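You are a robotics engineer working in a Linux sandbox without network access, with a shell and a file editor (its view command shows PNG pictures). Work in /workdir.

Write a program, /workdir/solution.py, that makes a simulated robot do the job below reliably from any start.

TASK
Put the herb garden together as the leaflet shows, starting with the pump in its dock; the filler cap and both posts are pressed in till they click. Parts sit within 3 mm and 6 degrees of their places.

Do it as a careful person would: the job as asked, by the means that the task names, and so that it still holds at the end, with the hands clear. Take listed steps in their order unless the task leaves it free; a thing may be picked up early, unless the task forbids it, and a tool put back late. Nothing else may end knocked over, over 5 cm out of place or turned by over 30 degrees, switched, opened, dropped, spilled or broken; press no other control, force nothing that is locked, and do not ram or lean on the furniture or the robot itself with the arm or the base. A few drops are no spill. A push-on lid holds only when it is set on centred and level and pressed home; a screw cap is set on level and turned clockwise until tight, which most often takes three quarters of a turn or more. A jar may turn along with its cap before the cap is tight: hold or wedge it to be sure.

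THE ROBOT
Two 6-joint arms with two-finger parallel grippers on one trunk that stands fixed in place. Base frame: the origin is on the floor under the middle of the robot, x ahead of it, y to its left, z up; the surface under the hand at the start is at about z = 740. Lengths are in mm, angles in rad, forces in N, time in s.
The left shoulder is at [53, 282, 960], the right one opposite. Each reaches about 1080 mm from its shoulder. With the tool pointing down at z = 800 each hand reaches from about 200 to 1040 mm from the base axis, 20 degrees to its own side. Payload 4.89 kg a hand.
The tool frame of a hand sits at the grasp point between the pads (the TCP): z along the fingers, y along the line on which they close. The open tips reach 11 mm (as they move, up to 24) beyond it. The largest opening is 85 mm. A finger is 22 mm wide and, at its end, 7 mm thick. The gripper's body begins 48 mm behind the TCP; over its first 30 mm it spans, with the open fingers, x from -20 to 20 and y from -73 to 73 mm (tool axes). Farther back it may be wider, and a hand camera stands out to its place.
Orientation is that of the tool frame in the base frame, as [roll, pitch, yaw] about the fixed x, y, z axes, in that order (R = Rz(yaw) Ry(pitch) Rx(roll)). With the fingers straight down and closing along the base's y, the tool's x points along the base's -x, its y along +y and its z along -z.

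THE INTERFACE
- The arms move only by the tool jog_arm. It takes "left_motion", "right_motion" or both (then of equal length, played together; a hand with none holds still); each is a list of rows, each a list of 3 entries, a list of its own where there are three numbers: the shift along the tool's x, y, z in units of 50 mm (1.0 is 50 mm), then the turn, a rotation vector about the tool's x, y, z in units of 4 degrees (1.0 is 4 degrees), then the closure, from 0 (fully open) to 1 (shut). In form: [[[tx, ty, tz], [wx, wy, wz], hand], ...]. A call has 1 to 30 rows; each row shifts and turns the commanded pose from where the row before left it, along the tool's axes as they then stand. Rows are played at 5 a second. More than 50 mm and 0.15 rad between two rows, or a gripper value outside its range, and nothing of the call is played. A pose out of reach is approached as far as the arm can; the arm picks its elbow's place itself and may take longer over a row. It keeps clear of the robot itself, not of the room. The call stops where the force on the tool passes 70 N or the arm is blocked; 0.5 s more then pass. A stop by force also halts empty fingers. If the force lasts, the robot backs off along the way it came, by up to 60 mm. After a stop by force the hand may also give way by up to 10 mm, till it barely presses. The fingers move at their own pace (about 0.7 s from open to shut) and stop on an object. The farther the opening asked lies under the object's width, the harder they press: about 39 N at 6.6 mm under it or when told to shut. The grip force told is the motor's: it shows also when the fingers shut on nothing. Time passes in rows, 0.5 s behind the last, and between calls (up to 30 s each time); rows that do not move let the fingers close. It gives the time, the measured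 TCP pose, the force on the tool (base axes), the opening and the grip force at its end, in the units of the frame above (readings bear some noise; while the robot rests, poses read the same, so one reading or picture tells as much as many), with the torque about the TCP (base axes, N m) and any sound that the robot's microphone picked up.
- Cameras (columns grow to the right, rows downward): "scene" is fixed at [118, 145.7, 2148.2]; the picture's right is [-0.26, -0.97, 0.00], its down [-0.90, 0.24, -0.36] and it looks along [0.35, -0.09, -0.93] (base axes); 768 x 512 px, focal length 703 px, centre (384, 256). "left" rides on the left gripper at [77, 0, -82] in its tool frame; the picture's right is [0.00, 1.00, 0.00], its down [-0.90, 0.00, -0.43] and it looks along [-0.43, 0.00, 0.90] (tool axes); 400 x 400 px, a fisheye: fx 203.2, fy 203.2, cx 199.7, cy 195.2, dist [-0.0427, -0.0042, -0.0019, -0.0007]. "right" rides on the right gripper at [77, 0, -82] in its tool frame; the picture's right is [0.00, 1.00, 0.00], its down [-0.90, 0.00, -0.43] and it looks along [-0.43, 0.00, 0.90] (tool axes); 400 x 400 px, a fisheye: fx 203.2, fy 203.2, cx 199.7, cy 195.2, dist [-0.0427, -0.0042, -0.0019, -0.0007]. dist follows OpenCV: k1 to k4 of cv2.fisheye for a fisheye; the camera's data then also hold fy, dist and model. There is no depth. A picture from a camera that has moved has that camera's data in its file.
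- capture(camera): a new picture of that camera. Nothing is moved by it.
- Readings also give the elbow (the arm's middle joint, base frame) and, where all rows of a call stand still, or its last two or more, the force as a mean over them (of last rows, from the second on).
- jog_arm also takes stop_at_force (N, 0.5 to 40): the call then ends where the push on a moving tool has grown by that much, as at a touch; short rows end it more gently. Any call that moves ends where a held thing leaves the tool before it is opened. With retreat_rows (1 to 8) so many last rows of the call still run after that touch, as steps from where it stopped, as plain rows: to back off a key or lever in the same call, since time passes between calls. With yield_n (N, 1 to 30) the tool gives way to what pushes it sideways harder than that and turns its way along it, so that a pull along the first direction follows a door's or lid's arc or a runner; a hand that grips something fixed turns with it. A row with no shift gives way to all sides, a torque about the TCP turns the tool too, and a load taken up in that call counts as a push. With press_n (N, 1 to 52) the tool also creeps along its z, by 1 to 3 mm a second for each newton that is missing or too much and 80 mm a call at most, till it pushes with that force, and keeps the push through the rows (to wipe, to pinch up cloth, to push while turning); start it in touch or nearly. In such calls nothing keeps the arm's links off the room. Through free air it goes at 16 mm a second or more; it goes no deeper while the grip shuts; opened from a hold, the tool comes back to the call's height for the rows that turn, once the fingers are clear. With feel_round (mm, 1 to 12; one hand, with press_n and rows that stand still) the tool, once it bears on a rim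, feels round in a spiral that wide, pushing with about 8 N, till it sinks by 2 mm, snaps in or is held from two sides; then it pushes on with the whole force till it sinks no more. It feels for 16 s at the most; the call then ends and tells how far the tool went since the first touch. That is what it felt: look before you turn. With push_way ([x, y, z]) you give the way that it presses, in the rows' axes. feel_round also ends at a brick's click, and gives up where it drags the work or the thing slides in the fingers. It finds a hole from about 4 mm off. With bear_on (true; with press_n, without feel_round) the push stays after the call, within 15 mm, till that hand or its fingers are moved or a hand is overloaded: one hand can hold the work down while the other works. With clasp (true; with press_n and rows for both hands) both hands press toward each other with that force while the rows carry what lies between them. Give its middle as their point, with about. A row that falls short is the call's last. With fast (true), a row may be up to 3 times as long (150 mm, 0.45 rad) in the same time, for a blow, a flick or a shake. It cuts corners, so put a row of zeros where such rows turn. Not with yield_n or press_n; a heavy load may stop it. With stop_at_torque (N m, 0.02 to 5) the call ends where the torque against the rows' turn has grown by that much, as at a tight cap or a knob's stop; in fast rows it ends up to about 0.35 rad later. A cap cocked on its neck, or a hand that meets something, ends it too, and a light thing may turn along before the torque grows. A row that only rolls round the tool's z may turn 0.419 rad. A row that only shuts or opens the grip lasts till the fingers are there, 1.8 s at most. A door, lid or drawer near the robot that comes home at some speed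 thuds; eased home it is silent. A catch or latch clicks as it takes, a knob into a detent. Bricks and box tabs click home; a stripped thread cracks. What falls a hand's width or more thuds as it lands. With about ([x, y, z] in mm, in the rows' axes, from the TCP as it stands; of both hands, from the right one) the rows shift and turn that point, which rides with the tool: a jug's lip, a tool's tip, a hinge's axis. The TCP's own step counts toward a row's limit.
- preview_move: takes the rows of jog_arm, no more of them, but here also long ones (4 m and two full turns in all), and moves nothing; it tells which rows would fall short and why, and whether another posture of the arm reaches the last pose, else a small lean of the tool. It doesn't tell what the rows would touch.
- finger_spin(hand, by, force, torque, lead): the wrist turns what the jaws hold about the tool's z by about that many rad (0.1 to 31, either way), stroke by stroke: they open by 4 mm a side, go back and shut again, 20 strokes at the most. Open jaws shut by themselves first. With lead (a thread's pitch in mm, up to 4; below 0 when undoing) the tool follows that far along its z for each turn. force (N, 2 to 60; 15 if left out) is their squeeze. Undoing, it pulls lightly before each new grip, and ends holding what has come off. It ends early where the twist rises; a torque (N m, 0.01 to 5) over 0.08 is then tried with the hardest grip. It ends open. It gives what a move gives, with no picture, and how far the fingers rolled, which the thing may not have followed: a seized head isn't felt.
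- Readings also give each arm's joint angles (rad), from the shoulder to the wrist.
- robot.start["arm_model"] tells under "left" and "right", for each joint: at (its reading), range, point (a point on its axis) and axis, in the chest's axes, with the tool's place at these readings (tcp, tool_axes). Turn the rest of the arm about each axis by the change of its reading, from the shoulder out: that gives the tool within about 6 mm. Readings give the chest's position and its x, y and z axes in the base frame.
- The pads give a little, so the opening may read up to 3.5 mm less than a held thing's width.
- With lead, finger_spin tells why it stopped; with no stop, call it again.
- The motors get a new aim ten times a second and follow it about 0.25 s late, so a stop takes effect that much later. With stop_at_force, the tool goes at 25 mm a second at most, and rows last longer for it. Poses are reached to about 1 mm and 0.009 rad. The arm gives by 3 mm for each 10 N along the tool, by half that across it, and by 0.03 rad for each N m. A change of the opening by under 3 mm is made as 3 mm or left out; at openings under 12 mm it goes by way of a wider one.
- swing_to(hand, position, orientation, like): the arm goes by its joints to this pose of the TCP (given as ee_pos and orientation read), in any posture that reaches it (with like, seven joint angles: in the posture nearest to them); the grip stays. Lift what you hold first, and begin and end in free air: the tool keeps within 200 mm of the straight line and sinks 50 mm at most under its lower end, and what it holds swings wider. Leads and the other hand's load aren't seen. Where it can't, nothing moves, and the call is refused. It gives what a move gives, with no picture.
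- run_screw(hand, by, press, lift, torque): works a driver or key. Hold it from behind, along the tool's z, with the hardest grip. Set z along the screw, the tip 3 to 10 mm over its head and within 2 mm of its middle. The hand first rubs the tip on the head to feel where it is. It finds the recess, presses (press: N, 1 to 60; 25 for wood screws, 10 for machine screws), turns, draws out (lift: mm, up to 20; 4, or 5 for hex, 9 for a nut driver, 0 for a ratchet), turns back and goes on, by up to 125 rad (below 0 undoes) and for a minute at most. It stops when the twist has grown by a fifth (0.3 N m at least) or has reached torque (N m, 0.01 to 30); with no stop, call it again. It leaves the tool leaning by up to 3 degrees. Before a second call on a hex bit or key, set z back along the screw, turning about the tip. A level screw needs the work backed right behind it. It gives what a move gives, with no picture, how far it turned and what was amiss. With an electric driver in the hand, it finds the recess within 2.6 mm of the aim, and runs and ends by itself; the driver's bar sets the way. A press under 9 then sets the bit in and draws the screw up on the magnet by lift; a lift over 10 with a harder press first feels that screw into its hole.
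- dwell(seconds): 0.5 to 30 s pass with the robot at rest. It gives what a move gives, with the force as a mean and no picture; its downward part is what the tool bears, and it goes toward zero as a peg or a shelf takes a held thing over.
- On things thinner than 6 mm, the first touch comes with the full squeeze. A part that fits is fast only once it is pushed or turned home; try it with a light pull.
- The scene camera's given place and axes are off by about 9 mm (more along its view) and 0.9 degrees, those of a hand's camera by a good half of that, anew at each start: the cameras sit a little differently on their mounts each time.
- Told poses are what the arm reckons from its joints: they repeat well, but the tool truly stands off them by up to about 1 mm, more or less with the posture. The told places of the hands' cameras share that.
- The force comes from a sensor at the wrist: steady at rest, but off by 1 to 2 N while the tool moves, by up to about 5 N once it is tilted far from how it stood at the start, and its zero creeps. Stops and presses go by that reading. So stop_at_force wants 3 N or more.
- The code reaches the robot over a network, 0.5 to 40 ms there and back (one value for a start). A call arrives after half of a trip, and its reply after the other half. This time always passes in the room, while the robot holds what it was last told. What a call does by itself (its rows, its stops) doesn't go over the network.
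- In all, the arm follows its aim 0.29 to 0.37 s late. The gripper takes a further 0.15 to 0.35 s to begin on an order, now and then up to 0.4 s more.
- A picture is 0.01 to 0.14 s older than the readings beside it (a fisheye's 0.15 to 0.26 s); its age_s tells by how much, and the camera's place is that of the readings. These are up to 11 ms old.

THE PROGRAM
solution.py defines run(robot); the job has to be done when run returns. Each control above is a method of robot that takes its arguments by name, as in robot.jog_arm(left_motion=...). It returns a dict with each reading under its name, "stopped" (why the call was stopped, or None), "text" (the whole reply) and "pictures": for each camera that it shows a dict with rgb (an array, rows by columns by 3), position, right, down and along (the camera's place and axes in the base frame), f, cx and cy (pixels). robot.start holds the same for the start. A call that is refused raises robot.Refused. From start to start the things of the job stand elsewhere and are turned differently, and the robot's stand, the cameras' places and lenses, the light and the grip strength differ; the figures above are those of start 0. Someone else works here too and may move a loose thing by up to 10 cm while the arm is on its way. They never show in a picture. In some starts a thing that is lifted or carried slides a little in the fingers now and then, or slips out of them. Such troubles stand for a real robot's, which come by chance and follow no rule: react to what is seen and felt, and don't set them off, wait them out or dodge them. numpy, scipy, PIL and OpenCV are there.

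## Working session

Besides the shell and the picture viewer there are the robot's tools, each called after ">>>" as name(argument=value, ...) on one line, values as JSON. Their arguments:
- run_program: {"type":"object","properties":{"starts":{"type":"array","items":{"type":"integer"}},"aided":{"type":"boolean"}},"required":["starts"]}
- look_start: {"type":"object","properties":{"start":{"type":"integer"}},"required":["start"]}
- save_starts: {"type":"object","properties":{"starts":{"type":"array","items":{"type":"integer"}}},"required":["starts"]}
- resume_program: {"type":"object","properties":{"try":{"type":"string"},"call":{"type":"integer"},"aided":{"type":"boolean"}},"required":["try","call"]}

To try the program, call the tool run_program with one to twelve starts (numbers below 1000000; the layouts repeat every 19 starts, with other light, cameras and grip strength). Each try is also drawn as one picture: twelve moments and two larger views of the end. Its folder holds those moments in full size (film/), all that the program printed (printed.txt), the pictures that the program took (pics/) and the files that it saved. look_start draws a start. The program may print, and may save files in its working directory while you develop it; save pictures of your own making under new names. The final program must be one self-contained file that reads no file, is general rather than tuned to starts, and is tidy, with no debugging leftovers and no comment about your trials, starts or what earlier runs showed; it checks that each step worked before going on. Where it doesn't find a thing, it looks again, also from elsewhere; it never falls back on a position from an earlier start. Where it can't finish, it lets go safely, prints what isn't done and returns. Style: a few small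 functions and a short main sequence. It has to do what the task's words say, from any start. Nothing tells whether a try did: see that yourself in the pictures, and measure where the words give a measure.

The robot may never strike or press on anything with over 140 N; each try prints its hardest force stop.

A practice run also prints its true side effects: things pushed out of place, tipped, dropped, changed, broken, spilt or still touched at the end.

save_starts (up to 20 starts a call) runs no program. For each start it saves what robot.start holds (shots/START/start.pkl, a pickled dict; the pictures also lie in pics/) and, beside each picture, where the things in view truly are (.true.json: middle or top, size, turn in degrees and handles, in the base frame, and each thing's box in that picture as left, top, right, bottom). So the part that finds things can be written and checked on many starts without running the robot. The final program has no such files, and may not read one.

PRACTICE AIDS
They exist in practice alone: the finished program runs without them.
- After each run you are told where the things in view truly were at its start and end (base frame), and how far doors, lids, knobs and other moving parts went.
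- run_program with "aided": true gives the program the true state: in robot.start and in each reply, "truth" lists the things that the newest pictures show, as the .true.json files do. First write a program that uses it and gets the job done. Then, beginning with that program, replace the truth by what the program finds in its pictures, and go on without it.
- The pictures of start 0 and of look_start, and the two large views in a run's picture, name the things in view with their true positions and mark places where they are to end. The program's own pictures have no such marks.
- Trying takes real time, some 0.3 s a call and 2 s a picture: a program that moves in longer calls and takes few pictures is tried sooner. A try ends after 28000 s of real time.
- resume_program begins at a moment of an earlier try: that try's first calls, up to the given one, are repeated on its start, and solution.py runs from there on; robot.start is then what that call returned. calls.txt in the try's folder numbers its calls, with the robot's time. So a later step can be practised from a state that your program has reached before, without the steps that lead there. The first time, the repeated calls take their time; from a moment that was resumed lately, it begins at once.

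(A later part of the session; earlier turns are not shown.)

>>> run_program(starts=[190,193,198,200,203,205,207,208], aided=true)

```text
start 190: the program ran to its end; ended at 1091 s after 391 calls; force stops 0; side effects: none; picture: runs/018_start190/film.png
truly, at the start (base frame, mm): water pump middle [565.0, 415.0, 769.0], turned 3.0 degrees; grow deck middle [702.0, 249.0, 760.0], turned 3.0 degrees; grow basket middle [571.0, -220.0, 768.0], turned 114.0 degrees; peat pellet middle [597.0, -336.0, 771.0], turned -92.0 degrees; sprout dome middle [594.0, -424.0, 761.0], turned -92.0 degrees; grow basket middle [680.0, -251.0, 768.0], turned -92.0 degrees; peat pellet middle [677.0, -339.0, 771.0], turned -92.0 degrees; sprout dome middle [674.0, -427.0, 761.0], turned -92.0 degrees; grow basket middle [753.0, -270.0, 768.0], turned 92.0 degrees; peat pellet middle [727.0, -351.0, 771.0], turned 152.0 degrees; sprout dome middle [754.0, -429.0, 761.0], turned -92.0 degrees; grow basket middle [818.0, -233.0, 768.0], turned -51.0 degrees; peat pellet middle [841.0, -372.0, 771.0], turned -104.0 degrees; sprout dome middle [837.0, -448.0, 761.0], turned -111.0 degrees; float stick middle [704.0, 421.0, 784.0], turned -87.0 degrees; light bar middle [697.0, 367.0, 752.0], turned 3.0 degrees
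truly, at the end (base frame, mm): grow deck middle [745.0, -14.0, 816.0], turned -90.0 degrees; grow basket middle [768.0, 70.0, 801.0], turned 144.0 degrees; peat pellet middle [768.0, -41.0, 807.0], turned -89.0 degrees; sprout dome middle [768.0, 70.0, 833.0], turned -23.0 degrees; grow basket middle [767.0, 14.0, 801.0], turned -32.0 degrees; peat pellet middle [769.0, 69.0, 807.0], turned -22.0 degrees; sprout dome middle [767.0, 13.0, 833.0], turned 3.0 degrees; grow basket middle [768.0, -41.0, 801.0], turned 21.0 degrees; peat pellet middle [767.0, 14.0, 807.0], turned -158.0 degrees; sprout dome middle [769.0, -42.0, 833.0], turned 163.0 degrees; grow basket middle [767.0, -98.0, 801.0], turned 49.0 degrees; peat pellet middle [767.0, -98.0, 807.0], turned -23.0 degrees; sprout dome middle [768.0, -97.0, 833.0], turned 26.0 degrees; float stick middle [710.0, 86.0, 808.0], turned -100.0 degrees; light bar middle [768.0, -15.0, 971.0], turned -90.0 degrees; filler cap middle [709.0, -114.0, 819.0], turned -158.0 degrees

start 193: the program ran to its end; ended at 961 s after 349 calls; force stops 0; side effects: none; picture: runs/018_start193/film.png
truly, at the start (base frame, mm): water pump middle [555.0, 526.0, 769.0], turned -1.0 degrees; grow deck middle [683.0, 352.0, 760.0], turned -1.0 degrees; grow basket middle [591.0, -200.0, 768.0], turned -108.0 degrees; peat pellet middle [556.0, -273.0, 771.0], turned -159.0 degrees; sprout dome middle [625.0, -269.0, 761.0], turned -164.0 degrees; grow basket middle [661.0, -191.0, 768.0], turned 130.0 degrees; peat pellet middle [690.0, -258.0, 771.0], turned -70.0 degrees; sprout dome middle [665.0, -339.0, 761.0], turned -87.0 degrees; grow basket middle [801.0, -191.0, 768.0], turned -1.0 degrees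; peat pellet middle [740.0, -273.0, 771.0], turned -176.0 degrees; sprout dome middle [756.0, -360.0, 761.0], turned -68.0 degrees; grow basket middle [812.0, -121.0, 768.0], turned 94.0 degrees; peat pellet middle [819.0, -242.0, 771.0], turned -87.0 degrees; sprout dome middle [825.0, -330.0, 761.0], turned -87.0 degrees; float stick middle [722.0, 516.0, 784.0], turned -89.0 degrees; light bar middle [685.0, 471.0, 752.0], turned -1.0 degrees
truly, at the end (base frame, mm): grow deck middle [744.0, 86.0, 816.0], turned -90.0 degrees; grow basket middle [766.0, 170.0, 801.0], turned -78.0 degrees; peat pellet middle [765.0, 170.0, 807.0], turned -109.0 degrees; sprout dome middle [766.0, 170.0, 833.0], turned -91.0 degrees; grow basket middle [766.0, 114.0, 801.0], turned -160.0 degrees; peat pellet middle [766.0, 114.0, 807.0], turned -1.0 degrees; sprout dome middle [765.0, 114.0, 833.0], turned 56.0 degrees; grow basket middle [766.0, 58.0, 801.0], turned 98.0 degrees; peat pellet middle [766.0, 58.0, 807.0], turned -82.0 degrees; sprout dome middle [766.0, 58.0, 833.0], turned 144.0 degrees; grow basket middle [766.0, 2.0, 801.0], turned 105.0 degrees; peat pellet middle [766.0, 2.0, 807.0], turned -17.0 degrees; sprout dome middle [766.0, 3.0, 833.0], turned 69.0 degrees; float stick middle [709.0, 186.0, 808.0], turned -109.0 degrees; light bar middle [766.0, 85.0, 971.0], turned -90.0 degrees; filler cap middle [708.0, -14.0, 819.0], turned -171.0 degrees

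start 198: the program ran to its end; ended at 1104 s after 390 calls; force stops 0; side effects: none; picture: runs/018_start198/film.png
truly, at the start (base frame, mm): water pump middle [680.0, 424.0, 769.0], turned 0.0 degrees; grow deck middle [810.0, 252.0, 760.0], turned 0.0 degrees; grow basket middle [697.0, -234.0, 768.0], turned 114.0 degrees; peat pellet middle [625.0, -275.0, 767.0], turned -102.0 degrees; sprout dome middle [688.0, -402.0, 761.0], turned 99.0 degrees; grow basket middle [780.0, -220.0, 768.0], turned 165.0 degrees; peat pellet middle [784.0, -361.0, 771.0], turned -139.0 degrees; sprout dome middle [778.0, -448.0, 761.0], turned -6.0 degrees; grow basket middle [850.0, -253.0, 768.0], turned -90.0 degrees; peat pellet middle [885.0, -311.0, 771.0], turned 18.0 degrees; sprout dome middle [853.0, -414.0, 761.0], turned -18.0 degrees; grow basket middle [930.0, -253.0, 768.0], turned -90.0 degrees; peat pellet middle [939.0, -303.0, 771.0], turned 103.0 degrees; sprout dome middle [944.0, -417.0, 761.0], turned 116.0 degrees; float stick middle [820.0, 424.0, 784.0], turned -90.0 degrees; light bar middle [810.0, 371.0, 752.0], turned 0.0 degrees
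truly, at the end (base frame, mm): grow deck middle [845.0, -13.0, 816.0], turned -90.0 degrees; grow basket middle [866.0, 70.0, 801.0], turned 154.0 degrees; peat pellet middle [866.0, 71.0, 807.0], turned -62.0 degrees; sprout dome middle [865.0, 70.0, 833.0], turned -133.0 degrees; grow basket middle [867.0, 15.0, 801.0], turned 175.0 degrees; peat pellet middle [865.0, 14.0, 807.0], turned -79.0 degrees; sprout dome middle [867.0, 15.0, 833.0], turned 128.0 degrees; grow basket middle [868.0, -42.0, 801.0], turned -28.0 degrees; peat pellet middle [867.0, -41.0, 807.0], turned 69.0 degrees; sprout dome middle [867.0, -42.0, 833.0], turned 119.0 degrees; grow basket middle [868.0, -97.0, 801.0], turned 11.0 degrees; peat pellet middle [868.0, -97.0, 807.0], turned 154.0 degrees; sprout dome middle [867.0, -97.0, 833.0], turned -134.0 degrees; float stick middle [808.0, 86.0, 808.0], turned -110.0 degrees; light bar middle [868.0, -14.0, 971.0], turned -90.0 degrees; filler cap middle [810.0, -114.0, 819.0], turned -170.0 degrees

start 200: the program ran to its end; ended at 1614 s after 530 calls; force stops 0; side effects: none; picture: runs/018_start200/film.png
truly, at the start (base frame, mm): water pump middle [672.0, 419.0, 769.0], turned 4.0 degrees; grow deck middle [815.0, 257.0, 760.0], turned 4.0 degrees; grow basket middle [727.0, -290.0, 768.0], turned 93.0 degrees; peat pellet middle [731.0, -343.0, 771.0], turned 63.0 degrees; sprout dome middle [688.0, -423.0, 761.0], turned 147.0 degrees; grow basket middle [794.0, -229.0, 768.0], turned -111.0 degrees; peat pellet middle [797.0, -322.0, 771.0], turned -122.0 degrees; sprout dome middle [789.0, -435.0, 761.0], turned -89.0 degrees; grow basket middle [866.0, -257.0, 768.0], turned -89.0 degrees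; peat pellet middle [844.0, -464.0, 771.0], turned 102.0 degrees; sprout dome middle [874.0, -401.0, 761.0], turned 23.0 degrees; grow basket middle [946.0, -256.0, 768.0], turned -89.0 degrees; peat pellet middle [946.0, -312.0, 771.0], turned -94.0 degrees; sprout dome middle [949.0, -431.0, 761.0], turned -89.0 degrees; float stick middle [832.0, 448.0, 784.0], turned 47.0 degrees; light bar middle [806.0, 376.0, 752.0], turned 4.0 degrees
truly, at the end (base frame, mm): grow deck middle [845.0, -14.0, 816.0], turned -90.0 degrees; grow basket middle [867.0, 70.0, 801.0], turned -177.0 degrees; peat pellet middle [868.0, 69.0, 807.0], turned 113.0 degrees; sprout dome middle [866.0, 70.0, 833.0], turned -149.0 degrees; grow basket middle [868.0, 14.0, 801.0], turned -92.0 degrees; peat pellet middle [867.0, 14.0, 807.0], turned -23.0 degrees; sprout dome middle [868.0, 14.0, 833.0], turned -91.0 degrees; grow basket middle [867.0, -43.0, 801.0], turned -38.0 degrees; peat pellet middle [869.0, -42.0, 807.0], turned -146.0 degrees; sprout dome middle [867.0, -43.0, 833.0], turned 142.0 degrees; grow basket middle [868.0, -97.0, 801.0], turned -83.0 degrees; peat pellet middle [868.0, -97.0, 807.0], turned -25.0 degrees; sprout dome middle [868.0, -97.0, 833.0], turned 25.0 degrees; float stick middle [809.0, 87.0, 808.0], turned 38.0 degrees; light bar middle [867.0, -15.0, 971.0], turned -90.0 degrees; filler cap middle [809.0, -114.0, 819.0], turned -176.0 degrees

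start 203: the program ran to its end; ended at 1390 s after 490 calls; force stops 0; side effects: none; picture: runs/018_start203/film.png
truly, at the start (base frame, mm): water pump middle [572.0, 398.0, 769.0], turned -2.0 degrees; grow deck middle [697.0, 223.0, 760.0], turned -2.0 degrees; grow basket middle [569.0, -307.0, 768.0], turned 80.0 degrees; peat pellet middle [622.0, -419.0, 771.0], turned 104.0 degrees; sprout dome middle [565.0, -498.0, 761.0], turned 145.0 degrees; grow basket middle [669.0, -309.0, 768.0], turned -91.0 degrees; peat pellet middle [719.0, -393.0, 771.0], turned -132.0 degrees; sprout dome middle [675.0, -504.0, 761.0], turned 130.0 degrees; grow basket middle [743.0, -337.0, 768.0], turned -172.0 degrees; peat pellet middle [843.0, -435.0, 771.0], turned 18.0 degrees; sprout dome middle [753.0, -467.0, 761.0], turned 146.0 degrees; grow basket middle [816.0, -298.0, 768.0], turned -67.0 degrees; peat pellet middle [809.0, -381.0, 771.0], turned 12.0 degrees; sprout dome middle [826.0, -488.0, 761.0], turned -91.0 degrees; float stick middle [712.0, 394.0, 784.0], turned -92.0 degrees; light bar middle [701.0, 342.0, 752.0], turned -2.0 degrees
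truly, at the end (base frame, mm): grow deck middle [744.0, -62.0, 816.0], turned -90.0 degrees; grow basket middle [767.0, 21.0, 801.0], turned 130.0 degrees; peat pellet middle [766.0, 22.0, 807.0], turned 162.0 degrees; sprout dome middle [767.0, 21.0, 833.0], turned -64.0 degrees; grow basket middle [766.0, -35.0, 801.0], turned -30.0 degrees; peat pellet middle [766.0, -34.0, 807.0], turned -60.0 degrees; sprout dome middle [766.0, -35.0, 833.0], turned -100.0 degrees; grow basket middle [766.0, -91.0, 801.0], turned -152.0 degrees; peat pellet middle [767.0, -147.0, 807.0], turned 116.0 degrees; sprout dome middle [766.0, -91.0, 833.0], turned 135.0 degrees; grow basket middle [766.0, -147.0, 801.0], turned 2.0 degrees; peat pellet middle [767.0, -90.0, 807.0], turned -26.0 degrees; sprout dome middle [766.0, -147.0, 833.0], turned 32.0 degrees; float stick middle [709.0, 37.0, 808.0], turned -110.0 degrees; light bar middle [767.0, -63.0, 971.0], turned 90.0 degrees; filler cap middle [708.0, -162.0, 819.0], turned -162.0 degrees

start 205: the program ran to its end; ended at 2521 s after 696 calls; force stops 0; side effects: none; picture: runs/018_start205/film.png
truly, at the start (base frame, mm): water pump middle [618.0, 440.0, 769.0], turned 1.0 degrees; grow deck middle [750.0, 270.0, 760.0], turned 1.0 degrees; grow basket middle [659.0, -265.0, 768.0], turned 104.0 degrees; peat pellet middle [837.0, -496.0, 767.0], turned -7.0 degrees; sprout dome middle [644.0, -428.0, 761.0], turned -90.0 degrees; grow basket middle [729.0, -233.0, 768.0], turned 47.0 degrees; peat pellet middle [748.0, -311.0, 771.0], turned 155.0 degrees; sprout dome middle [724.0, -428.0, 761.0], turned -90.0 degrees; grow basket middle [809.0, -276.0, 768.0], turned -47.0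 degrees; peat pellet middle [805.0, -341.0, 771.0], turned -90.0 degrees; sprout dome middle [804.0, -429.0, 761.0], turned -90.0 degrees; grow basket middle [887.0, -231.0, 768.0], turned 100.0 degrees; peat pellet middle [885.0, -342.0, 771.0], turned -90.0 degrees; sprout dome middle [884.0, -430.0, 761.0], turned -90.0 degrees; float stick middle [737.0, 443.0, 784.0], turned -119.0 degrees; light bar middle [748.0, 389.0, 752.0], turned 1.0 degrees
truly, at the end (base frame, mm): grow deck middle [795.0, -13.0, 816.0], turned -90.0 degrees; grow basket middle [816.0, 71.0, 801.0], turned 145.0 degrees; peat pellet middle [956.0, 43.0, 752.0], turned 158.0 degrees; sprout dome middle [644.0, -428.0, 761.0], turned -90.0 degrees; grow basket middle [816.0, 16.0, 801.0], turned 88.0 degrees; peat pellet middle [817.0, 71.0, 807.0], turned -154.0 degrees; sprout dome middle [724.0, -428.0, 761.0], turned -90.0 degrees; grow basket middle [817.0, -41.0, 801.0], turned -35.0 degrees; peat pellet middle [817.0, 15.0, 807.0], turned -41.0 degrees; sprout dome middle [804.0, -429.0, 761.0], turned -90.0 degrees; grow basket middle [818.0, -96.0, 801.0], turned 169.0 degrees; peat pellet middle [817.0, -41.0, 807.0], turned -40.0 degrees; sprout dome middle [884.0, -430.0, 761.0], turned -90.0 degrees; float stick middle [737.0, 443.0, 784.0], turned -119.0 degrees; light bar middle [748.0, 389.0, 752.0], turned 1.0 degrees; filler cap middle [690.0, 441.0, 756.0], turned -89.0 degrees

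start 207: the program ran to its end; ended at 947 s after 349 calls; force stops 0; side effects: none; picture: runs/018_start207/film.png
truly, at the start (base frame, mm): water pump middle [627.0, 423.0, 769.0], turned 2.0 degrees; grow deck middle [762.0, 255.0, 760.0], turned 2.0 degrees; grow basket middle [635.0, -253.0, 768.0], turned -5.0 degrees; peat pellet middle [601.0, -364.0, 771.0], turned 172.0 degrees; sprout dome middle [639.0, -445.0, 761.0], turned -89.0 degrees; grow basket middle [716.0, -268.0, 768.0], turned -89.0 degrees; peat pellet middle [718.0, -356.0, 771.0], turned -89.0 degrees; sprout dome middle [719.0, -444.0, 761.0], turned -89.0 degrees; grow basket middle [796.0, -267.0, 768.0], turned -89.0 degrees; peat pellet middle [759.0, -381.0, 771.0], turned -177.0 degrees; sprout dome middle [802.0, -466.0, 761.0], turned -110.0 degrees; grow basket middle [885.0, -238.0, 768.0], turned 56.0 degrees; peat pellet middle [805.0, -392.0, 771.0], turned -34.0 degrees; sprout dome middle [883.0, -417.0, 761.0], turned -38.0 degrees; float stick middle [771.0, 444.0, 784.0], turned -7.0 degrees; light bar middle [759.0, 373.0, 752.0], turned 2.0 degrees
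truly, at the end (base frame, mm): grow deck middle [796.0, -14.0, 816.0], turned -90.0 degrees; grow basket middle [818.0, 71.0, 801.0], turned 38.0 degrees; peat pellet middle [816.0, 71.0, 807.0], turned -114.0 degrees; sprout dome middle [818.0, 70.0, 833.0], turned 0.0 degrees; grow basket middle [818.0, 14.0, 801.0], turned -29.0 degrees; peat pellet middle [817.0, 15.0, 807.0], turned -19.0 degrees; sprout dome middle [817.0, 14.0, 833.0], turned -28.0 degrees; grow basket middle [817.0, -43.0, 801.0], turned -147.0 degrees; peat pellet middle [816.0, -44.0, 807.0], turned -105.0 degrees; sprout dome middle [817.0, -43.0, 833.0], turned 69.0 degrees; grow basket middle [819.0, -98.0, 801.0], turned 126.0 degrees; peat pellet middle [819.0, -99.0, 807.0], turned 76.0 degrees; sprout dome middle [819.0, -98.0, 833.0], turned 111.0 degrees; float stick middle [760.0, 86.0, 808.0], turned -8.0 degrees; light bar middle [818.0, -15.0, 971.0], turned -90.0 degrees; filler cap middle [760.0, -114.0, 819.0], turned -82.0 degrees

start 208: the program ran to its end; ended at 1075 s after 382 calls; force stops 0; side effects: none; picture: runs/018_start208/film.png
truly, at the start (base frame, mm): water pump middle [620.0, 511.0, 769.0], turned -1.0 degrees; grow deck middle [749.0, 337.0, 760.0], turned -1.0 degrees; grow basket middle [611.0, -300.0, 768.0], turned 38.0 degrees; peat pellet middle [578.0, -229.0, 767.0], turned -55.0 degrees; sprout dome middle [640.0, -379.0, 761.0], turned -90.0 degrees; grow basket middle [713.0, -223.0, 768.0], turned -143.0 degrees; peat pellet middle [831.0, -278.0, 771.0], turned -7.0 degrees; sprout dome middle [764.0, -322.0, 761.0], turned 18.0 degrees; grow basket middle [786.0, -186.0, 768.0], turned 27.0 degrees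; peat pellet middle [859.0, -233.0, 771.0], turned 158.0 degrees; sprout dome middle [798.0, -389.0, 761.0], turned -87.0 degrees; grow basket middle [876.0, -171.0, 768.0], turned 22.0 degrees; peat pellet middle [880.0, -291.0, 771.0], turned -90.0 degrees; sprout dome middle [880.0, -379.0, 761.0], turned -90.0 degrees; float stick middle [760.0, 509.0, 784.0], turned -91.0 degrees; light bar middle [750.0, 456.0, 752.0], turned -1.0 degrees
truly, at the end (base frame, mm): grow deck middle [795.0, 37.0, 816.0], turned -90.0 degrees; grow basket middle [815.0, 121.0, 801.0], turned 89.0 degrees; peat pellet middle [814.0, 121.0, 807.0], turned -15.0 degrees; sprout dome middle [815.0, 122.0, 833.0], turned -20.0 degrees; grow basket middle [817.0, 64.0, 801.0], turned -103.0 degrees; peat pellet middle [816.0, 65.0, 807.0], turned 23.0 degrees; sprout dome middle [817.0, 64.0, 833.0], turned 86.0 degrees; grow basket middle [816.0, 8.0, 801.0], turned 56.0 degrees; peat pellet middle [817.0, 9.0, 807.0], turned -133.0 degrees; sprout dome middle [816.0, 8.0, 833.0], turned 69.0 degrees; grow basket middle [817.0, -48.0, 801.0], turned 32.0 degrees; peat pellet middle [817.0, -48.0, 807.0], turned -30.0 degrees; sprout dome middle [817.0, -48.0, 833.0], turned 36.0 degrees; float stick middle [758.0, 136.0, 808.0], turned -101.0 degrees; light bar middle [817.0, 37.0, 971.0], turned -90.0 degrees; filler cap middle [759.0, -63.0, 819.0], turned -92.0 degrees
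```

```bash
cd /workdir && python dev/sum.py -q 018 && python dev/dr.py 018
```

```text
== 018_start190 t 1091  OPEN [] real 705.4718444347382
explore pellet LOST 
      FIND pellet [ 727.8 -350.8 772.4] tilt 0 m0.63 true-est [-0.8 -0.2 -1.4] tilt 0
8 pellet@184 m0.96(0.1,0.9) p-0.13(-0.4,1.1) !! take the fingers did not get the pellet lost['pellet'] 
      FIND pellet [ 596.3 -335.6 771.6] tilt 0 m0.74 true-est [ 0.7 -0.4 -0.6] tilt 0
8 pellet@212 m0.96(0.1,0.7) p0.10(0.2,0.1) r0w27/29 n1[-0.3 -0.4 0.3] p1.00(-0.4,-0.2)
== 018_start193 t 961  OPEN [] real 594.1941249370575
== 018_start198 t 1104  OPEN [] real 630.4605555534363
10 dome@212 m0.66(-0.2,-1.) p1.00(0.6,0.1) !! take the fingers did not get the dome lost['dome'] 
      FIND dome [ 737.2 -378.1 763. ] tilt 0 m0.96 true-est [ 0.8 0.1 -2. ] tilt 0
== 018_start200 t 1614  OPEN [] real 931.1779751777649
0 pump@32 p0.86(-0.3,0.) l0w40/14 n1[-0.1 0.2 0.3] m0.89(-1.4,-0.4) p0.97(0.5,0.4) r0w40/38 thud !! install the pump slipped out of the fingers lost['pump'] 
      FIND pump [708.6 -13.7 759.7] tilt 93 m0.75 true-est [-0.6 -0.3 0.3] tilt 90 yaw 41.7
0 pump@76 p0.84(-1.1,-0.4) l50w30/35 !! install the pump slipped out of the fingers lost['pump'] 
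      FIND pump [695.8 -58.2 758.7] tilt 89 m0.82 true-est [0.2 1.2 1.3] tilt 90 yaw 40.6
7 pellet@238 m0.83(0.3,1.2) p1.00(0.7,0.1) !! take the pellet slipped out of the fingers lost['pellet'] 
      FIND pellet [ 796.6 -322.8 770.9] tilt 0 m1.06 true-est [-0.6 -0.2 0.1] tilt 0
11 dome@331 m0.78(0.2,-0.4) p0.92(0.3,0.8) !! take the dome slipped out of the fingers lost['dome'] 
      FIND dome [ 792.1 -443.1 766.7] tilt 90 m0.82 true-est [-1.1 1.1 -0.7] tilt 90
16 post@446 m0.92(1.9,-1.4) p0.72(0.4,-0.2) l40w16/32 n3[-0.8 0.3 2.4] snap*
18 light bar@479 m0.91(0.5,-1.9) p0.99(-0.3,-0.5) !! take the light bar slipped out of the fingers lost['light bar'] 
      FIND light bar [806.9 367.8 751. ] tilt 0 m0.98 true-est [0.1 0.2 1. ] tilt 0 yaw 0.2
== 018_start203 t 1390  OPEN [] real 821.0024967193604
0 pump@32 m0.75(-1.5,-0.1) p0.88(1.2,1.) l20w40/39 !! install the pump slipped out of the fingers lost['pump'] 
      FIND pump [722. 17. 760.4] tilt 86 m0.66 true-est [-1. 0. 1.6] tilt 90 yaw 0.2
8 pellet@210 m0.98(-0.2,-0.) p1.00(-0.2,0.1) r0w27/27 !! install the pellet slipped out of the fingers lost['pellet'] 
      FIND pellet [ 791.9 -291.1 754.4] tilt 87 m0.95 true-est [-0.9 2.1 1.6] tilt 84
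10 dome@284 m0.97(1.3,0.8) p0.54(-0.3,-1.4) !! take the fingers met something beside the dome lost['dome'] 
      FIND dome [ 566.6 -501.7 762.3] tilt 0 m0.84 true-est [ 0.4 0.7 -1.3] tilt 0
18 light bar@445 m0.84(-0.3,-0.5) p0.98(-1.2,-0.7) !! take the fingers did not get the light bar lost['light bar'] 
      FIND light bar [689.7 264.5 751.1] tilt 0 m1.04 true-est [-0.7 0.5 0.9] tilt 0 yaw -0.5
== 018_start205 t 2521  OPEN [9, 10, 11, 12, 1 real 1557.903664588928
0 pump@38 m0.81(-0.8,-1.) p0.80(-0.,0.6) l20w40/42 !! install the pump slipped out of the fingers lost['pump'] 
      FIND pump [805.6 7.4 771.9] tilt 0 m1.03 true-est [-0.6 0.6 0.1] tilt 0 yaw -0.7
1 deck@89 m0.91(-0.5,-0.2) p0.96(0.2,0.2) l0w12/17 !! install the deck slipped out of the fingers lost['deck'] 
      FIND deck [768.2 218.2 789.4] tilt 31 m0.84 true-est [-0.2 -0.2 1.6] tilt 31 yaw -0.5
8 pellet@236 m0.97(1.4,1.2) p0.41(0.5,-0.3) !! take the pellet is not where it was lost['pellet'] 
      FIND pellet [ 843. -495. 770.2] tilt 20 m0.66 true-est [-6. -1. -3.2] tilt 0
8 pellet@275 m0.97(1.1,0.2) p0.09(0.7,-0.5) r40w27/40 !! install the pellet slipped out of the fingers lost['pellet'] 
      FIND pellet [819.8 24.9 854.1] tilt 157 m0.51 true-est [ -2.8 -9.9 -47.1] tilt 0
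8 pellet@337 !! install no hand could bring the pellet to its seat lost['pellet'] 
      FIND pellet [820. 21.4 849.5] tilt 162 m0.62 true-est [ -3. -6.4 -42.5] tilt 0
9 pellet@393 p0.61(-0.7,-0.2) !! take the fingers did not get the pellet lost['pellet'] 
      FIND pellet [819.6 17.3 853.8] tilt 168 m0.67 true-est [ -2.6 -2.3 -46.8] tilt 0
9 pellet@434 p0.87(-0.2,0.9) !! take the fingers did not get the pellet lost['pellet'] 
      FIND pellet [819.1 14.2 852.2] tilt 173 m0.64 true-est [ -2.1 0.8 -45.2] tilt 0
   ...
9 pellet@549 !! install no hand could bring the pellet to its seat lost['pellet'] 
      FIND pellet [819.9 -32.9 849.3] tilt 157 m0.69 true-est [ -2.9 -8.1 -42.3] tilt 0
9 pellet@601 !! install no hand could bring the pellet to its seat lost['pellet'] 
      FIND pellet [821.3 -37.7 856.8] tilt 166 m0.61 true-est [ -4.3 -3.3 -49.8] tilt 0
9 pellet@627 p0.87(-0.5,-1.3) !! take the fingers did not get the pellet lost['pellet'] 
      FIND pellet [821.4 -39.7 855.5] tilt 168 m0.60 true-est [ -4.4 -1.3 -48.5] tilt 0
9 pellet@685 p0.88(0.3,-0.9) !! take the fingers did not get the pellet
== 018_start207 t 947  OPEN [] real 554.4188840389252
== 018_start208 t 1075  OPEN [] real 683.1588439941406
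14 filler cap@276 m0.94(-0.1,-1.1) p0.74(-0.,1.4) !! take the fingers met something beside the filler cap lost['filler cap'] 
      FIND filler cap [726.1 504.2 755.3] tilt 0 m0.81 true-est [-0.1 -0.2 0.7] tilt 0
== 018_start190
8 pellet: !fingers did not get the pellet; F1(pell 596,-336,772 0° m0.74 e1/0°) r0 OK
18 light: l20 OK !OPEN [] !real 705.4718444347382 cpu 128.042231185
== 018_start193
18 light: l20 OK !OPEN [] !real 594.1941249370575 cpu 82.406376257
== 018_start198
10 dome: !fingers did not get the dome; F0(dome 737,-378,763 0° m0.96 e2/0°) r20 OK
18 light: l30 OK !OPEN [] !real 630.4605555534363 cpu 87.378252087
== 018_start200
0 pump: l0 r0 !pump slipped out of the fingers; F0(pump 709,-14,760 93° m0.75 e1/90°) l50 !pump slipped out of the fingers; F1(pump 696,-58,759 89° m0.82 e2/90°) r60 r0 OK
7 pellet: !pellet slipped out of the fingers; F2(pell 797,-323,771 0° m1.06 e1/0°) r20 OK
11 dome: !dome slipped out of the fingers; F3(dome 792,-443,767 90° m0.82 e2/90°) r40 OK
18 light: !light bar slipped out of the fingers; F4(ligh 807,368,751 0° m0.98 e1/0°) l30 OK !OPEN [] !real 931.1779751777649 cpu 224.410486725
== 018_start203
0 pump: l20 !pump slipped out of the fingers; F0(pump 722,17,760 86° m0.66 e2/90°) l70 r0 OK
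8 pellet: r0 !pellet slipped out of the fingers; F1(pell 792,-291,754 87° m0.95 e3/84°) r60 r0 OK
10 dome: !fingers met something beside the dome; F2(dome 567,-502,762 0° m0.84 e2/0°) r0 OK
18 light: !fingers did not get the light bar; F3(ligh 690,264,751 0° m1.04 e1/0°) l20 OK !OPEN [] !real 821.0024967193604 cpu 178.374934296
== 018_start205
0 pump: l20 !pump slipped out of the fingers; F0(pump 806,7,772 0° m1.03 e1/0°) l20 OK
1 deck: l0 !deck slipped out of the fingers; F1(deck 768,218,789 31° m0.84 e2/31°) l0 OK
8 pellet: !pellet is not where it was; F2(pell 843,-495,770 20° m0.66 e7/0°) r40 !pellet slipped out of the fingers; F3(pell 820,25,854 157° m0.51 e48/0°) !no hand could bring the pellet to its seat; F4(pell 820,21,850 162° m0.62 e43/0°) r10 OK
9 pellet: !fingers did not get the pellet; F5(pell 820,17,854 168° m0.67 e47/0°) !fingers did not get the pellet; F6(pell 819,14,852 173° m0.64 e45/0°) !fingers did not get the pellet; F7(pell 826,20,859 180° m0.54 e53/0°) !fingers did not get the pellet; F8(pell 820,-32,852 156° m0.63 e46/0°) !no hand could bring the pellet to its seat; F9(pell 820,-33,849 157° m0.69 e43/0°) !no hand could bring the pellet to its seat; F10(pell 821,-38,857 166° m0.61 e50/0°) !fingers did not get the pellet; F11(pell 821,-40,856 168° m0.60 e49/0°) !fingers did not get the pellet; !OPEN [9, 10, 11, 12, 13, 14, 15, 16, 17, !real 1557.9036645889282 cpu 693.11656568
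== 018_start207
18 light: l20 OK !OPEN [] !real 554.4188840389252 cpu 58.797568559
== 018_start208
14 filler: !fingers met something beside the filler cap; F0(fill 726,504,755 0° m0.81 e1/0°) l10 OK
18 light: l20 OK !OPEN [] !real 683.1588439941406 cpu 112.436157929
```

```bash
cd /workdir && grep -A16 '^SURVEY' runs/018_start190/trace.txt | grep -v '#' | tail -22; grep -E '^(STEP|HUNT|FIND|LOCATE|TROUBLE|TAKE)' runs/018_start190/trace.txt | sed -n '/STEP 6/,/STEP 10/p' | cut -c1-200; echo; grep -E '^(STEP|HUNT|FIND|LOCATE|TROUBLE|TAKE)|HEARD' runs/018_start205/trace.txt | sed -n '/STEP 8/,/STEP 9/p' | cut -c1-260
```

```text
    filler cap [636.2 417.4 744.    0. ] -
    float stick [704.5 419.9 744.    2.3] true-est [-0.5  1.1 -0.5] tilt 0
    post [768.7 422.4 744.    2.3] -
    post [827.8 425.1 744.    0. ] -
    light bar [696.6 367.4 744.    2.2] true-est [ 0.4 -0.4  0. ] tilt 0 yaw 0.8
    tray [698.6 312.9 740.    2.3] -
--
SURVEY 
    basket [ 752.2 -269.9  744.     0. ] true-est [ 0.8 -0.1  0.2] tilt 0
    basket [ 678.9 -250.5  744.     0. ] true-est [ 1.1 -0.5  0.2] tilt 0
    basket [ 817.2 -231.9  744.     0. ] true-est [ 0.8 -1.1  0.2] tilt 0
    basket [ 569.7 -220.   744.     0. ] true-est [1.3 0.  0.2] tilt 0
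    pellet [ 676.1 -338.4  744.     0. ] true-est [ 0.9 -0.6  0. ] tilt 0
    pellet [ 841.6 -372.   744.     0. ] true-est [-0.6  0.   0. ] tilt 0
    pellet [ 726.9 -350.9  744.     0. ] true-est [ 0.1 -0.1  0. ] tilt 0
    dome [ 752.7 -429.2  744.     0. ] true-est [ 1.3  0.2 -0.5] tilt 0
    dome [ 837.  -448.2  744.     0. ] true-est [ 0.   0.2 -0.5] tilt 0
    dome [ 673.  -426.7  744.     0. ] true-est [ 1.  -0.3 -0.5] tilt 0
    dome [ 593.2 -423.8  744.     0. ] true-est [ 0.8 -0.2 -0.5] tilt 0
    pellet [ 724.4 -343.3  744.     0. ] LOST
    tray [ 716.2 -339.8  740.    -1.8] -
EXPLORE 
STEP 6 pellet at call 154
LOCATE pellet mate [767.7  70.5 777.  -90. ] moved [0.8 0.1 0.  0.  0.  0. ] m0.90 
LOCATE pellet part [ 676.5 -338.2  744.     0. ] moved [0.4 0.2 0.  0.  0.  0. ] m1.00 true-est [ 0.5 -0.8  0. ] tilt 0
TAKE pellet w27 right pitch 10 plan 28
LOCATE pellet part [767.9  69.8 780.   70. ] moved [ 0.3 -0.7  0.   0.   0.   0. ] m0.99 true-est [ 1.1 -0.8  0. ] tilt 0
STEP 7 pellet at call 169
LOCATE pellet mate [766.9  14.8 777.  -90. ] moved [-0.   0.4  0.   0.   0.   0. ] m0.97 
LOCATE pellet part [ 727.2 -351.2  744.     0. ] moved [ 0.3 -0.3  0.   0.   0.   0. ] m1.00 true-est [-0.2  0.2  0. ] tilt 0
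TAKE pellet w27 right pitch 10 plan 34
LOCATE pellet part [766.6  14.4 780.   50. ] moved [-0.3 -0.4  0.   0.   0.   0. ] m1.00 true-est [ 0.4 -0.4  0. ] tilt 0
STEP 8 pellet at call 184
LOCATE pellet mate [767.  -40.7 777.  -90. ] moved [0.1 0.9 0.  0.  0.  0. ] m0.96 
LOCATE pellet part [ 727.4 -349.7  745.4    0.3] moved [-0.4  1.1  0.   0.   0.   0. ] m-0.13 true-est [113.6 -22.3  -1.4] tilt 0
TROUBLE take the fingers did not get the pellet
HUNT 0.71 [ 595.4 -334.5  778.8] tilt 166
HUNT 0.74 [ 596.3 -335.6  771.6] tilt 0
FIND pellet [ 596.3 -335.6  771.6] tilt 0 m0.74 true-est [ 0.7 -0.4 -0.6] tilt 0
STEP 8 pellet at call 212
LOCATE pellet mate [767.2 -40.8 777.  -90.1] moved [0.1 0.7 0.  0.  0.  0. ] m0.96 
LOCATE pellet part [ 596.5 -335.5  744.6   47.1] moved [0.2 0.1 0.  0.  0.  0. ] m0.10 true-est [ 0.5 -0.5 -0.6] tilt 0
TAKE pellet w27 right pitch 0 plan 29
LOCATE pellet part [766.8 -41.1 780.   49.9] moved [-0.4 -0.2  0.   0.   0.   0. ] m1.00 true-est [0.2 0.1 0. ] tilt 0
STEP 9 pellet at call 227
LOCATE pellet mate [767.6 -96.8 777.  -90.1] moved [0.6 0.7 0.  0.  0.  0. ] m0.96 
LOCATE pellet part [ 840.7 -371.5  744.     0. ] moved [-1.   0.5  0.   0.   0.   0. ] m1.00 true-est [ 0.3 -0.5  0. ] tilt 0
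TAKE pellet w27 right pitch 10 plan 28
LOCATE pellet part [767.8 -97.6 780.   79.9] moved [ 0.1 -0.8  0.   0.   0.   0. ] m1.00 true-est [ 0.2 -0.4  0. ] tilt 0
STEP 10 dome at call 242

STEP 8 pellet at call 236
LOCATE pellet mate [818.8 -40.5 777.  -89.7] moved [1.4 1.2 0.  0.  0.  0. ] m0.97 
LOCATE pellet part [ 837.3 -497.1  740.     0. ] moved [ 0.5 -0.3  0.   0.   0.   0. ] m0.41 true-est [-0.3  1.1  0. ] tilt 0
TROUBLE take the pellet is not where it was
HUNT 0.68 [ 836.7 -495.3  766.8] tilt 6
HUNT 0.46 [ 845.  -494.3  772.4] tilt 27
HUNT 0.85 [ 837.6 -495.4  767. ] tilt 0
HUNT 0.66 [ 843.  -495.   770.2] tilt 20
FIND pellet [ 843.  -495.   770.2] tilt 20 m0.66 true-est [-6.  -1.  -3.2] tilt 0
STEP 8 pellet at call 275
LOCATE pellet mate [818.9 -40.6 777.  -89.5] moved [1.1 0.2 0.  0.  0.  0. ] m0.97 
LOCATE pellet part [ 852.4 -492.1  744.9   53. ] moved [ 0.7 -0.5  0.   0.   0.   0. ] m0.09 true-est [-6.7 -0.5 -3.2] tilt 0
TAKE pellet w27 right pitch 40 plan 40
TROUBLE install the pellet slipped out of the fingers
HUNT 0.65 [823.1  21.8 850.9] tilt 156
HUNT 0.51 [819.8  24.9 854.1] tilt 157
HUNT 0.55 [816.3  15.1 853.4] tilt 180
HUNT 0.50 [820.   10.6 849.8] tilt 163
HUNT 0.57 [ 834.3 -196.2  766.3] tilt 18
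HUNT 0.37 [ 819.3 -191.8  760.2] tilt 56
FIND pellet [819.8  24.9 854.1] tilt 157 m0.51 true-est [ -2.8  -9.9 -47.1] tilt 0
STEP 8 pellet at call 337
TROUBLE install no hand could bring the pellet to its seat
HUNT 0.52 [820.2  25.4 841.7] tilt 146
HUNT 0.56 [820.2  22.5 846.6] tilt 158
HUNT 0.46 [816.2  16.2 850.7] tilt 180
HUNT 0.62 [820.   21.4 849.5] tilt 162
FIND pellet [820.   21.4 849.5] tilt 162 m0.62 true-est [ -3.   -6.4 -42.5] tilt 0
STEP 8 pellet at call 377
LOCATE pellet mate [818.2 -40.5 777.  -89.4] moved [ 0.2 -0.   0.   0.   0.   0. ] m0.97 
LOCATE pellet part [ 886.  -342.5  744.     0. ] moved [ 0.1 -0.6  0.   0.   0.   0. ] m1.00 true-est [-1.   0.5  0. ] tilt 0
TAKE pellet w27 right pitch 10 plan 28
LOCATE pellet part [818.  -41.3 780.   50.6] moved [-0.2 -0.7  0.   0.   0.   0. ] m1.00 true-est [-1.   0.3  0. ] tilt 0
STEP 9 pellet at call 393
```

View /workdir/runs/018_start205/film.png

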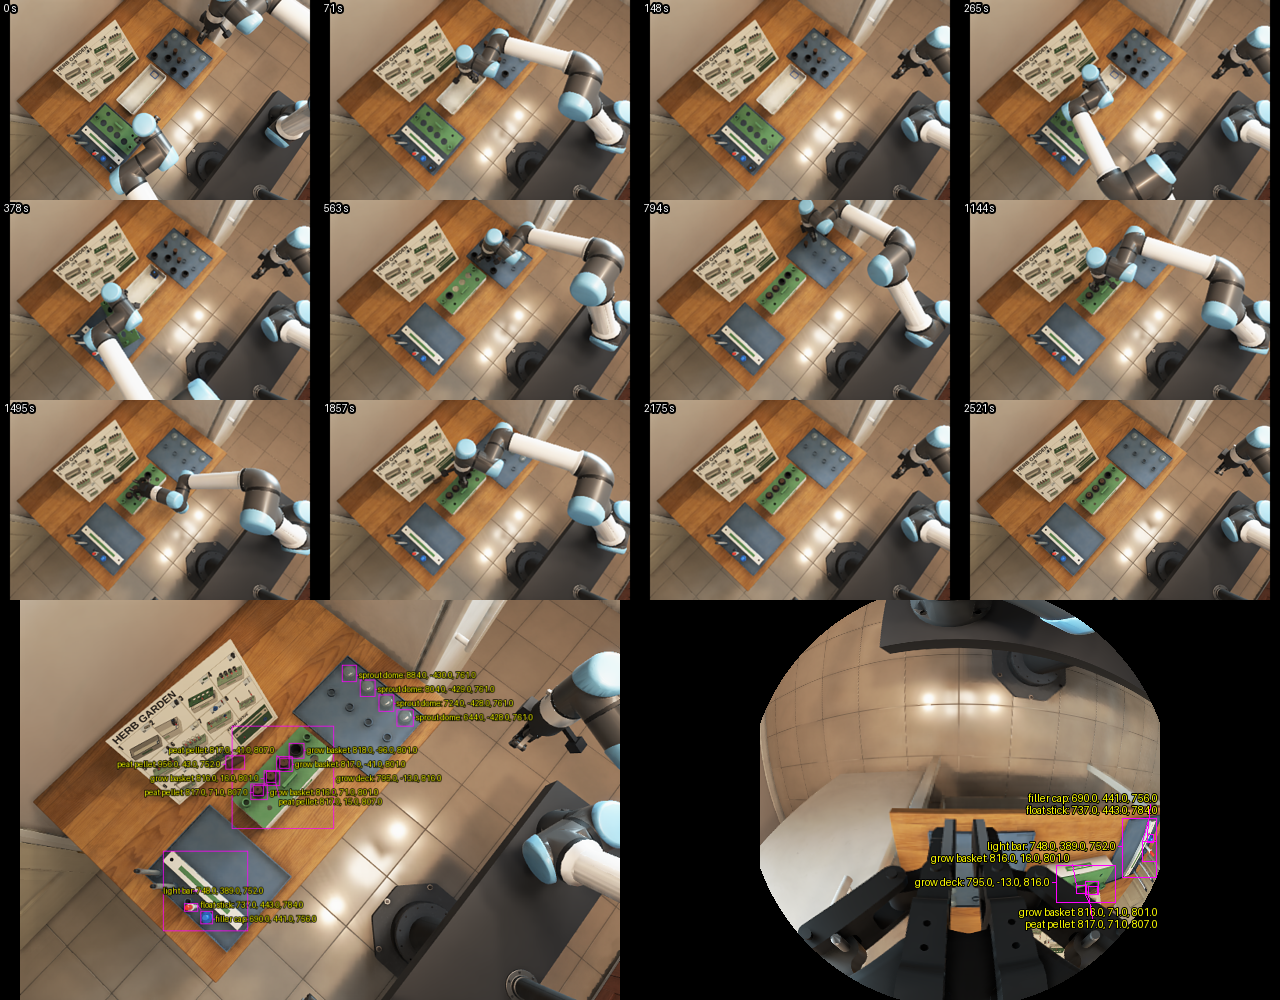

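```bash
cd /workdir && ls runs/018_start205/ runs/018_start205/film; ls runs/018_start205/pics | head -8; ls runs/018_start205/pics | wc -l; cat dev/off.py; head -5 runs/018_start205/calls.txt | cut -c1-300; grep -n -B3 -A3 'STOP.*left the tool\|HEARD thud' runs/018_start205/trace.txt | cut -c1-250 | tail -30
```

```text
runs/018_start205/:
calls.txt
film
film.png
log.pkl
pics
printed.txt
solution.py
states.pkl
trace.txt

runs/018_start205/film:
00_0s.png
01_71s.png
02_148s.png
03_265s.png
04_378s.png
05_563s.png
06_794s.png
07_1144s.png
08_1495s.png
09_1857s.png
10_2175s.png
11_2521s.png
000_left.json
000_left.png
000_right.json
000_right.png
000_scene.json
000_scene.png
003_left.json
003_left.png
480
import glob,pickle,time,sys
sys.path.insert(0,'/workdir/dev')
for f in sorted(glob.glob('/workdir/src/[a-f]_*.py')): exec(compile(open(f).read(),f,'exec'))
from view import save,grid,up
np.set_printoptions(precision=2,suppress=True,linewidth=200)
class H: pass
def load(f):
    L=pickle.load(open(f,'rb')); hands={}
    for l in L:
        h=hands.setdefault(l['side'],H())
        if not hasattr(h,'mount'): h.mount=h.first=l['mount']
        h.pose,h.width=l['pose'],l['width']; l['view']=View(h,l['pic'])
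    T={}
    for l in L:
        for t in l['truth'] or []: T[(t['name'],tuple(t['centre']))]=t
    return L,hands,list(T.values())
V=lambda L,*n,side=None:[l['view'] for l in L if l['name'] in n and side in (None,l['side'])]
def draw(view,items,k=2,mask=False):
    im=view.lens['rgb'].copy()
    if mask: im[np.isnan(view.tints[0])]+=np.array([60,0,0],np.uint8)
    im=up(im,k).copy()
    for shape,pose in items:
        _,P,_,_=view.outline(shape,pose[None])
        for u in view.pixels(carry(inv(view.camera())@pose,P)): cv2.circle(im,tuple(np.round(((u+.5)*k-.5)*16).astype(int).tolist()),10,(255,0,255),-1,shift=4)
    return im[::-1,::-1]
def crop(view,c,half=40,n=200,items=(),tint=None):
    cam=view.camera(); d=unit(np.array(c)-cam[:3,3]); r=unit(np.cross(d,UP)+1e-6); dn=np.cross(d,r)
    a=(np.arange(n)-n/2+.5)*2*half/n
    P=np.array(c)+a[None,:,None]*r+a[:,None,None]*dn
    m=view.pixels(carry(inv(cam),P)).astype(np.float32)
    src=view.lens['rgb'] if tint is None else np.repeat(np.clip(np.nan_to_num(view.tints[tint[0]]*tint[1]+tint[2]),0,255).astype(np.uint8)[...,None],3,2)
    im=cv2.remap(src,m[...,0],m[...,1],cv2.INTER_CUBIC)
    D=norm(np.array(c)-cam[:3,3])
    for shape,pose in items:
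        Q=carry(pose,view.outline(shape,pose[None])[1])-cam[:3,3]; Q=Q*(D/(Q@d))[:,None]
        for u in np.c_[Q@r,Q@dn]*n/2/half+n/2-.5: cv2.circle(im,tuple(np.round(u*16).astype(int).tolist()),8,(255,0,255),-1,shift=4)
    return im
def loadcal(f):
    cal=pickle.load(open('/workdir/dev/cal.pkl','rb')); L,hands,T=load(f)
    for s,h in hands.items(): h.mount=cal[f,s]
    for l in L: h=hands[l['side']]; h.pose,h.width=l['pose'],l['width']; l['view']=View(h,l['pic'])
    return L,hands,T
def dims(build,x0,cases,reaches=(3,2,1.5,1.5),posefree=(0,1,3)):
    """fit shape dimensions over cases [(pose,views)]; build(x) must keep the point count"""
    x=np.array(x0,float); poses=[c[0] for c in cases]
    for reach in reaches:
        sh=build(x); J=[]
        for i in range(len(x)):
            y=x.copy(); y[i]+=1e-3; J.append((build(y)[:,:3]-sh[:,:3])/1e-3)
        J=np.stack(J,-1); rows=[]; rhs=[]; n=len(x); m=len(posefree)
        for ci,(_,vs) in enumerate(cases):
            for v in vs:
                P,F,A=trace(sh,poses[ci],v,reach)
                if not len(P): continue
                k=np.argmin(norm(P[:,None]-sh[None,:,:3],axis=2),1)
                r=lambda Q,p=poses[ci]:((v.pixels(carry(inv(v.camera())@p,Q))-F)*A).sum(1)
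                r0=r(P); M=np.zeros((len(P),n+m*len(cases)+1)); M[:,-1]=1
                for i in range(n): M[:,i]=(r(P+J[k,:,i]*.01)-r0)/.01
                for j,a in enumerate(posefree): M[:,n+ci*m+j]=(r(P,poses[ci]@frame(*np.eye(6)[a]*.01))-r0)/.01
                rows.append(M); rhs.append(r0)
        M=np.vstack(rows); r0=np.concatenate(rhs); d=np.zeros(M.shape[1])
        for it in range(10):
            w=1/(1+((r0+M@d)/.35)**2); d=-np.linalg.solve(M.T@(M*w[:,None])+np.diag([.05]*(len(d)-1)+[1e9]),M.T@(w*r0))
        x+=d[:n]
        for ci in range(len(cases)):
            s=np.zeros(6); s[list(posefree)]=d[n+ci*m:n+ci*m+m]; poses[ci]=poses[ci]@frame(*s)
    print('dims',x.round(2),'median',np.median(abs(r0+M@d)).round(2),len(r0)); return x,poses
def fixcount(build,x0):
    """freeze sample counts by linearising"""
    x0=np.array(x0,float); s0=build(x0); J=[(build(x0+np.eye(len(x0))[i]*1e-5)-s0)/1e-5 for i in range(len(x0))]
    return lambda x:s0+sum(j*d for j,d in zip(J,x-x0))
def runlog(d):
    L=pickle.load(open(f'/workdir/runs/{d}/log.pkl','rb')); final={l['side']:l['mount'] for l in L}; hands={s:H() for s in final}
    class Lazy(dict):
        def __missing__(l,k):
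            h=hands[l['side']]; h.mount=final[l['side']]; h.pose,h.width=l['pose'],l['width']; return View(h,l['pic'])
    return [Lazy(l) for l in L]
KINDS={k.name:k for k in (TANK,PUMP,DECK,BASKET,PELLET,DOME,CAP,FLOAT,POST,BAR)}
NM={'pump':'water pump','light bar':'light bar','filler cap':'filler cap','float stick':'float stick','pellet':'peat pellet','basket':'grow basket','dome':'sprout dome','deck':'grow deck'}
def truth_of(l,name,p):
    c=[t for t in l['truth'] or [] if t['name']==NM.get(name)]
    if not c: return None
    t=min(c,key=lambda t:norm(np.array(t['centre'])[:2]-p[:2,3])); return t if norm(np.array(t['centre'])[:2]-p[:2,3])<15 else None
def confirms(runs,name,mode):
    for d in runs:
        L=runlog(d)
        for i,l in enumerate(L):
            if 'confirm' not in l: continue
            n,part,p0,p=l['confirm']; m='mate' if not part else 'loose' if ('take' in l['name']) else 'seated'
            if n==name and m==mode: yield d,i,l,p0,p
def bias(d,names,mode):
    E=[np.array(t['centre'][:2])-p[:2,3] for n in names for _,i,l,p0,p in confirms([d],n,mode) for t in [truth_of(l,n,p)] if t]
    return np.median(E,0)
1 2.8 s jog_arm
2 4.7 s jog_arm
3 4.7 s capture
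4 14.0 s jog_arm
5 14.0 s capture
76-  #48 t175 l bring/take/grip n1 [618.  436.4 795.5  91.4 -19.9   0.2] lag[ 0.2 -0.1  0.5] w40.0 F[ 1.2 -0.3 -0.1]   
77-  #49 t177 l bring/take/move n6 [618.2 436.  879.8  91.4 -19.9   0.1] lag[ 0.3 -0.5 -0.2] w40.0 F[ 0.9 -0.4 -1.4] HELD [618.  440.  828.3] true-est [-0.1 -0.  -0.3] tilt 0 yaw -0.5  
78-TAKE pump w40 left pitch 20 plan 42
79:  #50 t182 l put/travel/move n30 [773.2 -35.6 878.8 -58.4 -19.8   0.4] lag[-34.3 101.3  55.3] w0.0 F[-1.5  0.6  0.4] HELD [775.5 -38.8 827.3] true-est [ 29.6  46.9 -80.3] tilt 0 yaw 6.2 STOP stopped in row 22 (left hand): the held thing left the t
80-TROUBLE install the pump slipped out of the fingers
81-Looking again, as the pump slipped out of the fingers.
82-  #51 t183 l run/let_go/grip n1 [773.2 -35.5 878.7 -58.4 -19.8   0.4] lag[ 0.   0.1 -0.1] w10.0 F[-1.6  0.7  0.7]   
--
141-  #96 t334 l bring/take/grip n1 [750.2 243.8 783.8   0.8  -0.3  -0. ] lag[ 0.1  0.1 -0.3] w12.0 F[0.2 0.1 0.5]   
142-  #97 t336 l bring/take/move n6 [750.  243.4 880.1   0.8  -0.3  -0.1] lag[-0.1 -0.4  0.1] w12.0 F[-0.1  0.1 -2.9] HELD [749.7 269.3 840.1] true-est [-0.6 -0.4 -0.1] tilt 0 yaw 0.2  
143-TAKE deck w12 left pitch 0 plan 17
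144:  #98 t338 l put/travel/move n18 [758.7 129.6 879.8 -39.5   0.1   0.3] lag[-10.3 143.1  15.9] w0.0 F[0.2 0.2 0.5] HELD [775.2 150.  840. ] true-est [ -7.2  68.1 -65. ] tilt 31 yaw 20.5 STOP stopped in row 7 (left hand): the held thing left the to
145-TROUBLE install the deck slipped out of the fingers
146-Looking again, as the deck slipped out of the fingers.
147-  #99 t340 l run/let_go/grip n1 [758.7 129.5 879.7 -39.6   0.1   0.2] lag[ 0.  -0.1 -0.1] w10.0 F[0.4 0.3 0.1]   
--
400-  #284 t885 r bring/take/move n5 [ 830.4 -492.7  886.8 -110.1  -28.3   20.1] lag[-0.  -0.4  0.1] w27.6 F[-2.  -1.2 -1.2] HELD [ 852.2 -492.1  819.6] true-est [-6.4 -1.5 -3.9] tilt 1  
401-TAKE pellet w27 right pitch 40 plan 40
402-  #285 t892 r put/travel/move n30 [ 819.8 -104.4  925.    65.6  -38.9    2.7] lag[-0.6  0.  -0.1] w26.8 F[1.3 0.4 0.5] HELD [820.  -97.1 854.7] true-est [ 5.8  1.9 -2.7] tilt 14  
403:  #286 t894 r put/travel/move n8 [818.9 -49.  910.6  90.5 -40.4   0. ] lag[-0.   0.   0.5] w0.0 F[2.2 0.9 1.2] HELD [818.8 -40.4 840.5] true-est [ -1.8  55.5 -60.5] tilt 0 STOP stopped in row 8 (right hand): the held thing left the tool; the comm
404-TROUBLE install the pellet slipped out of the fingers
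405-Looking again, as the pellet slipped out of the fingers.
406-  #287 t895 r run/let_go/grip n1 [818.8 -49.  910.6  90.5 -40.4   0. ] lag[-0.1 -0.  -0. ] w10.0 F[2.2 1.4 1.3]   
```

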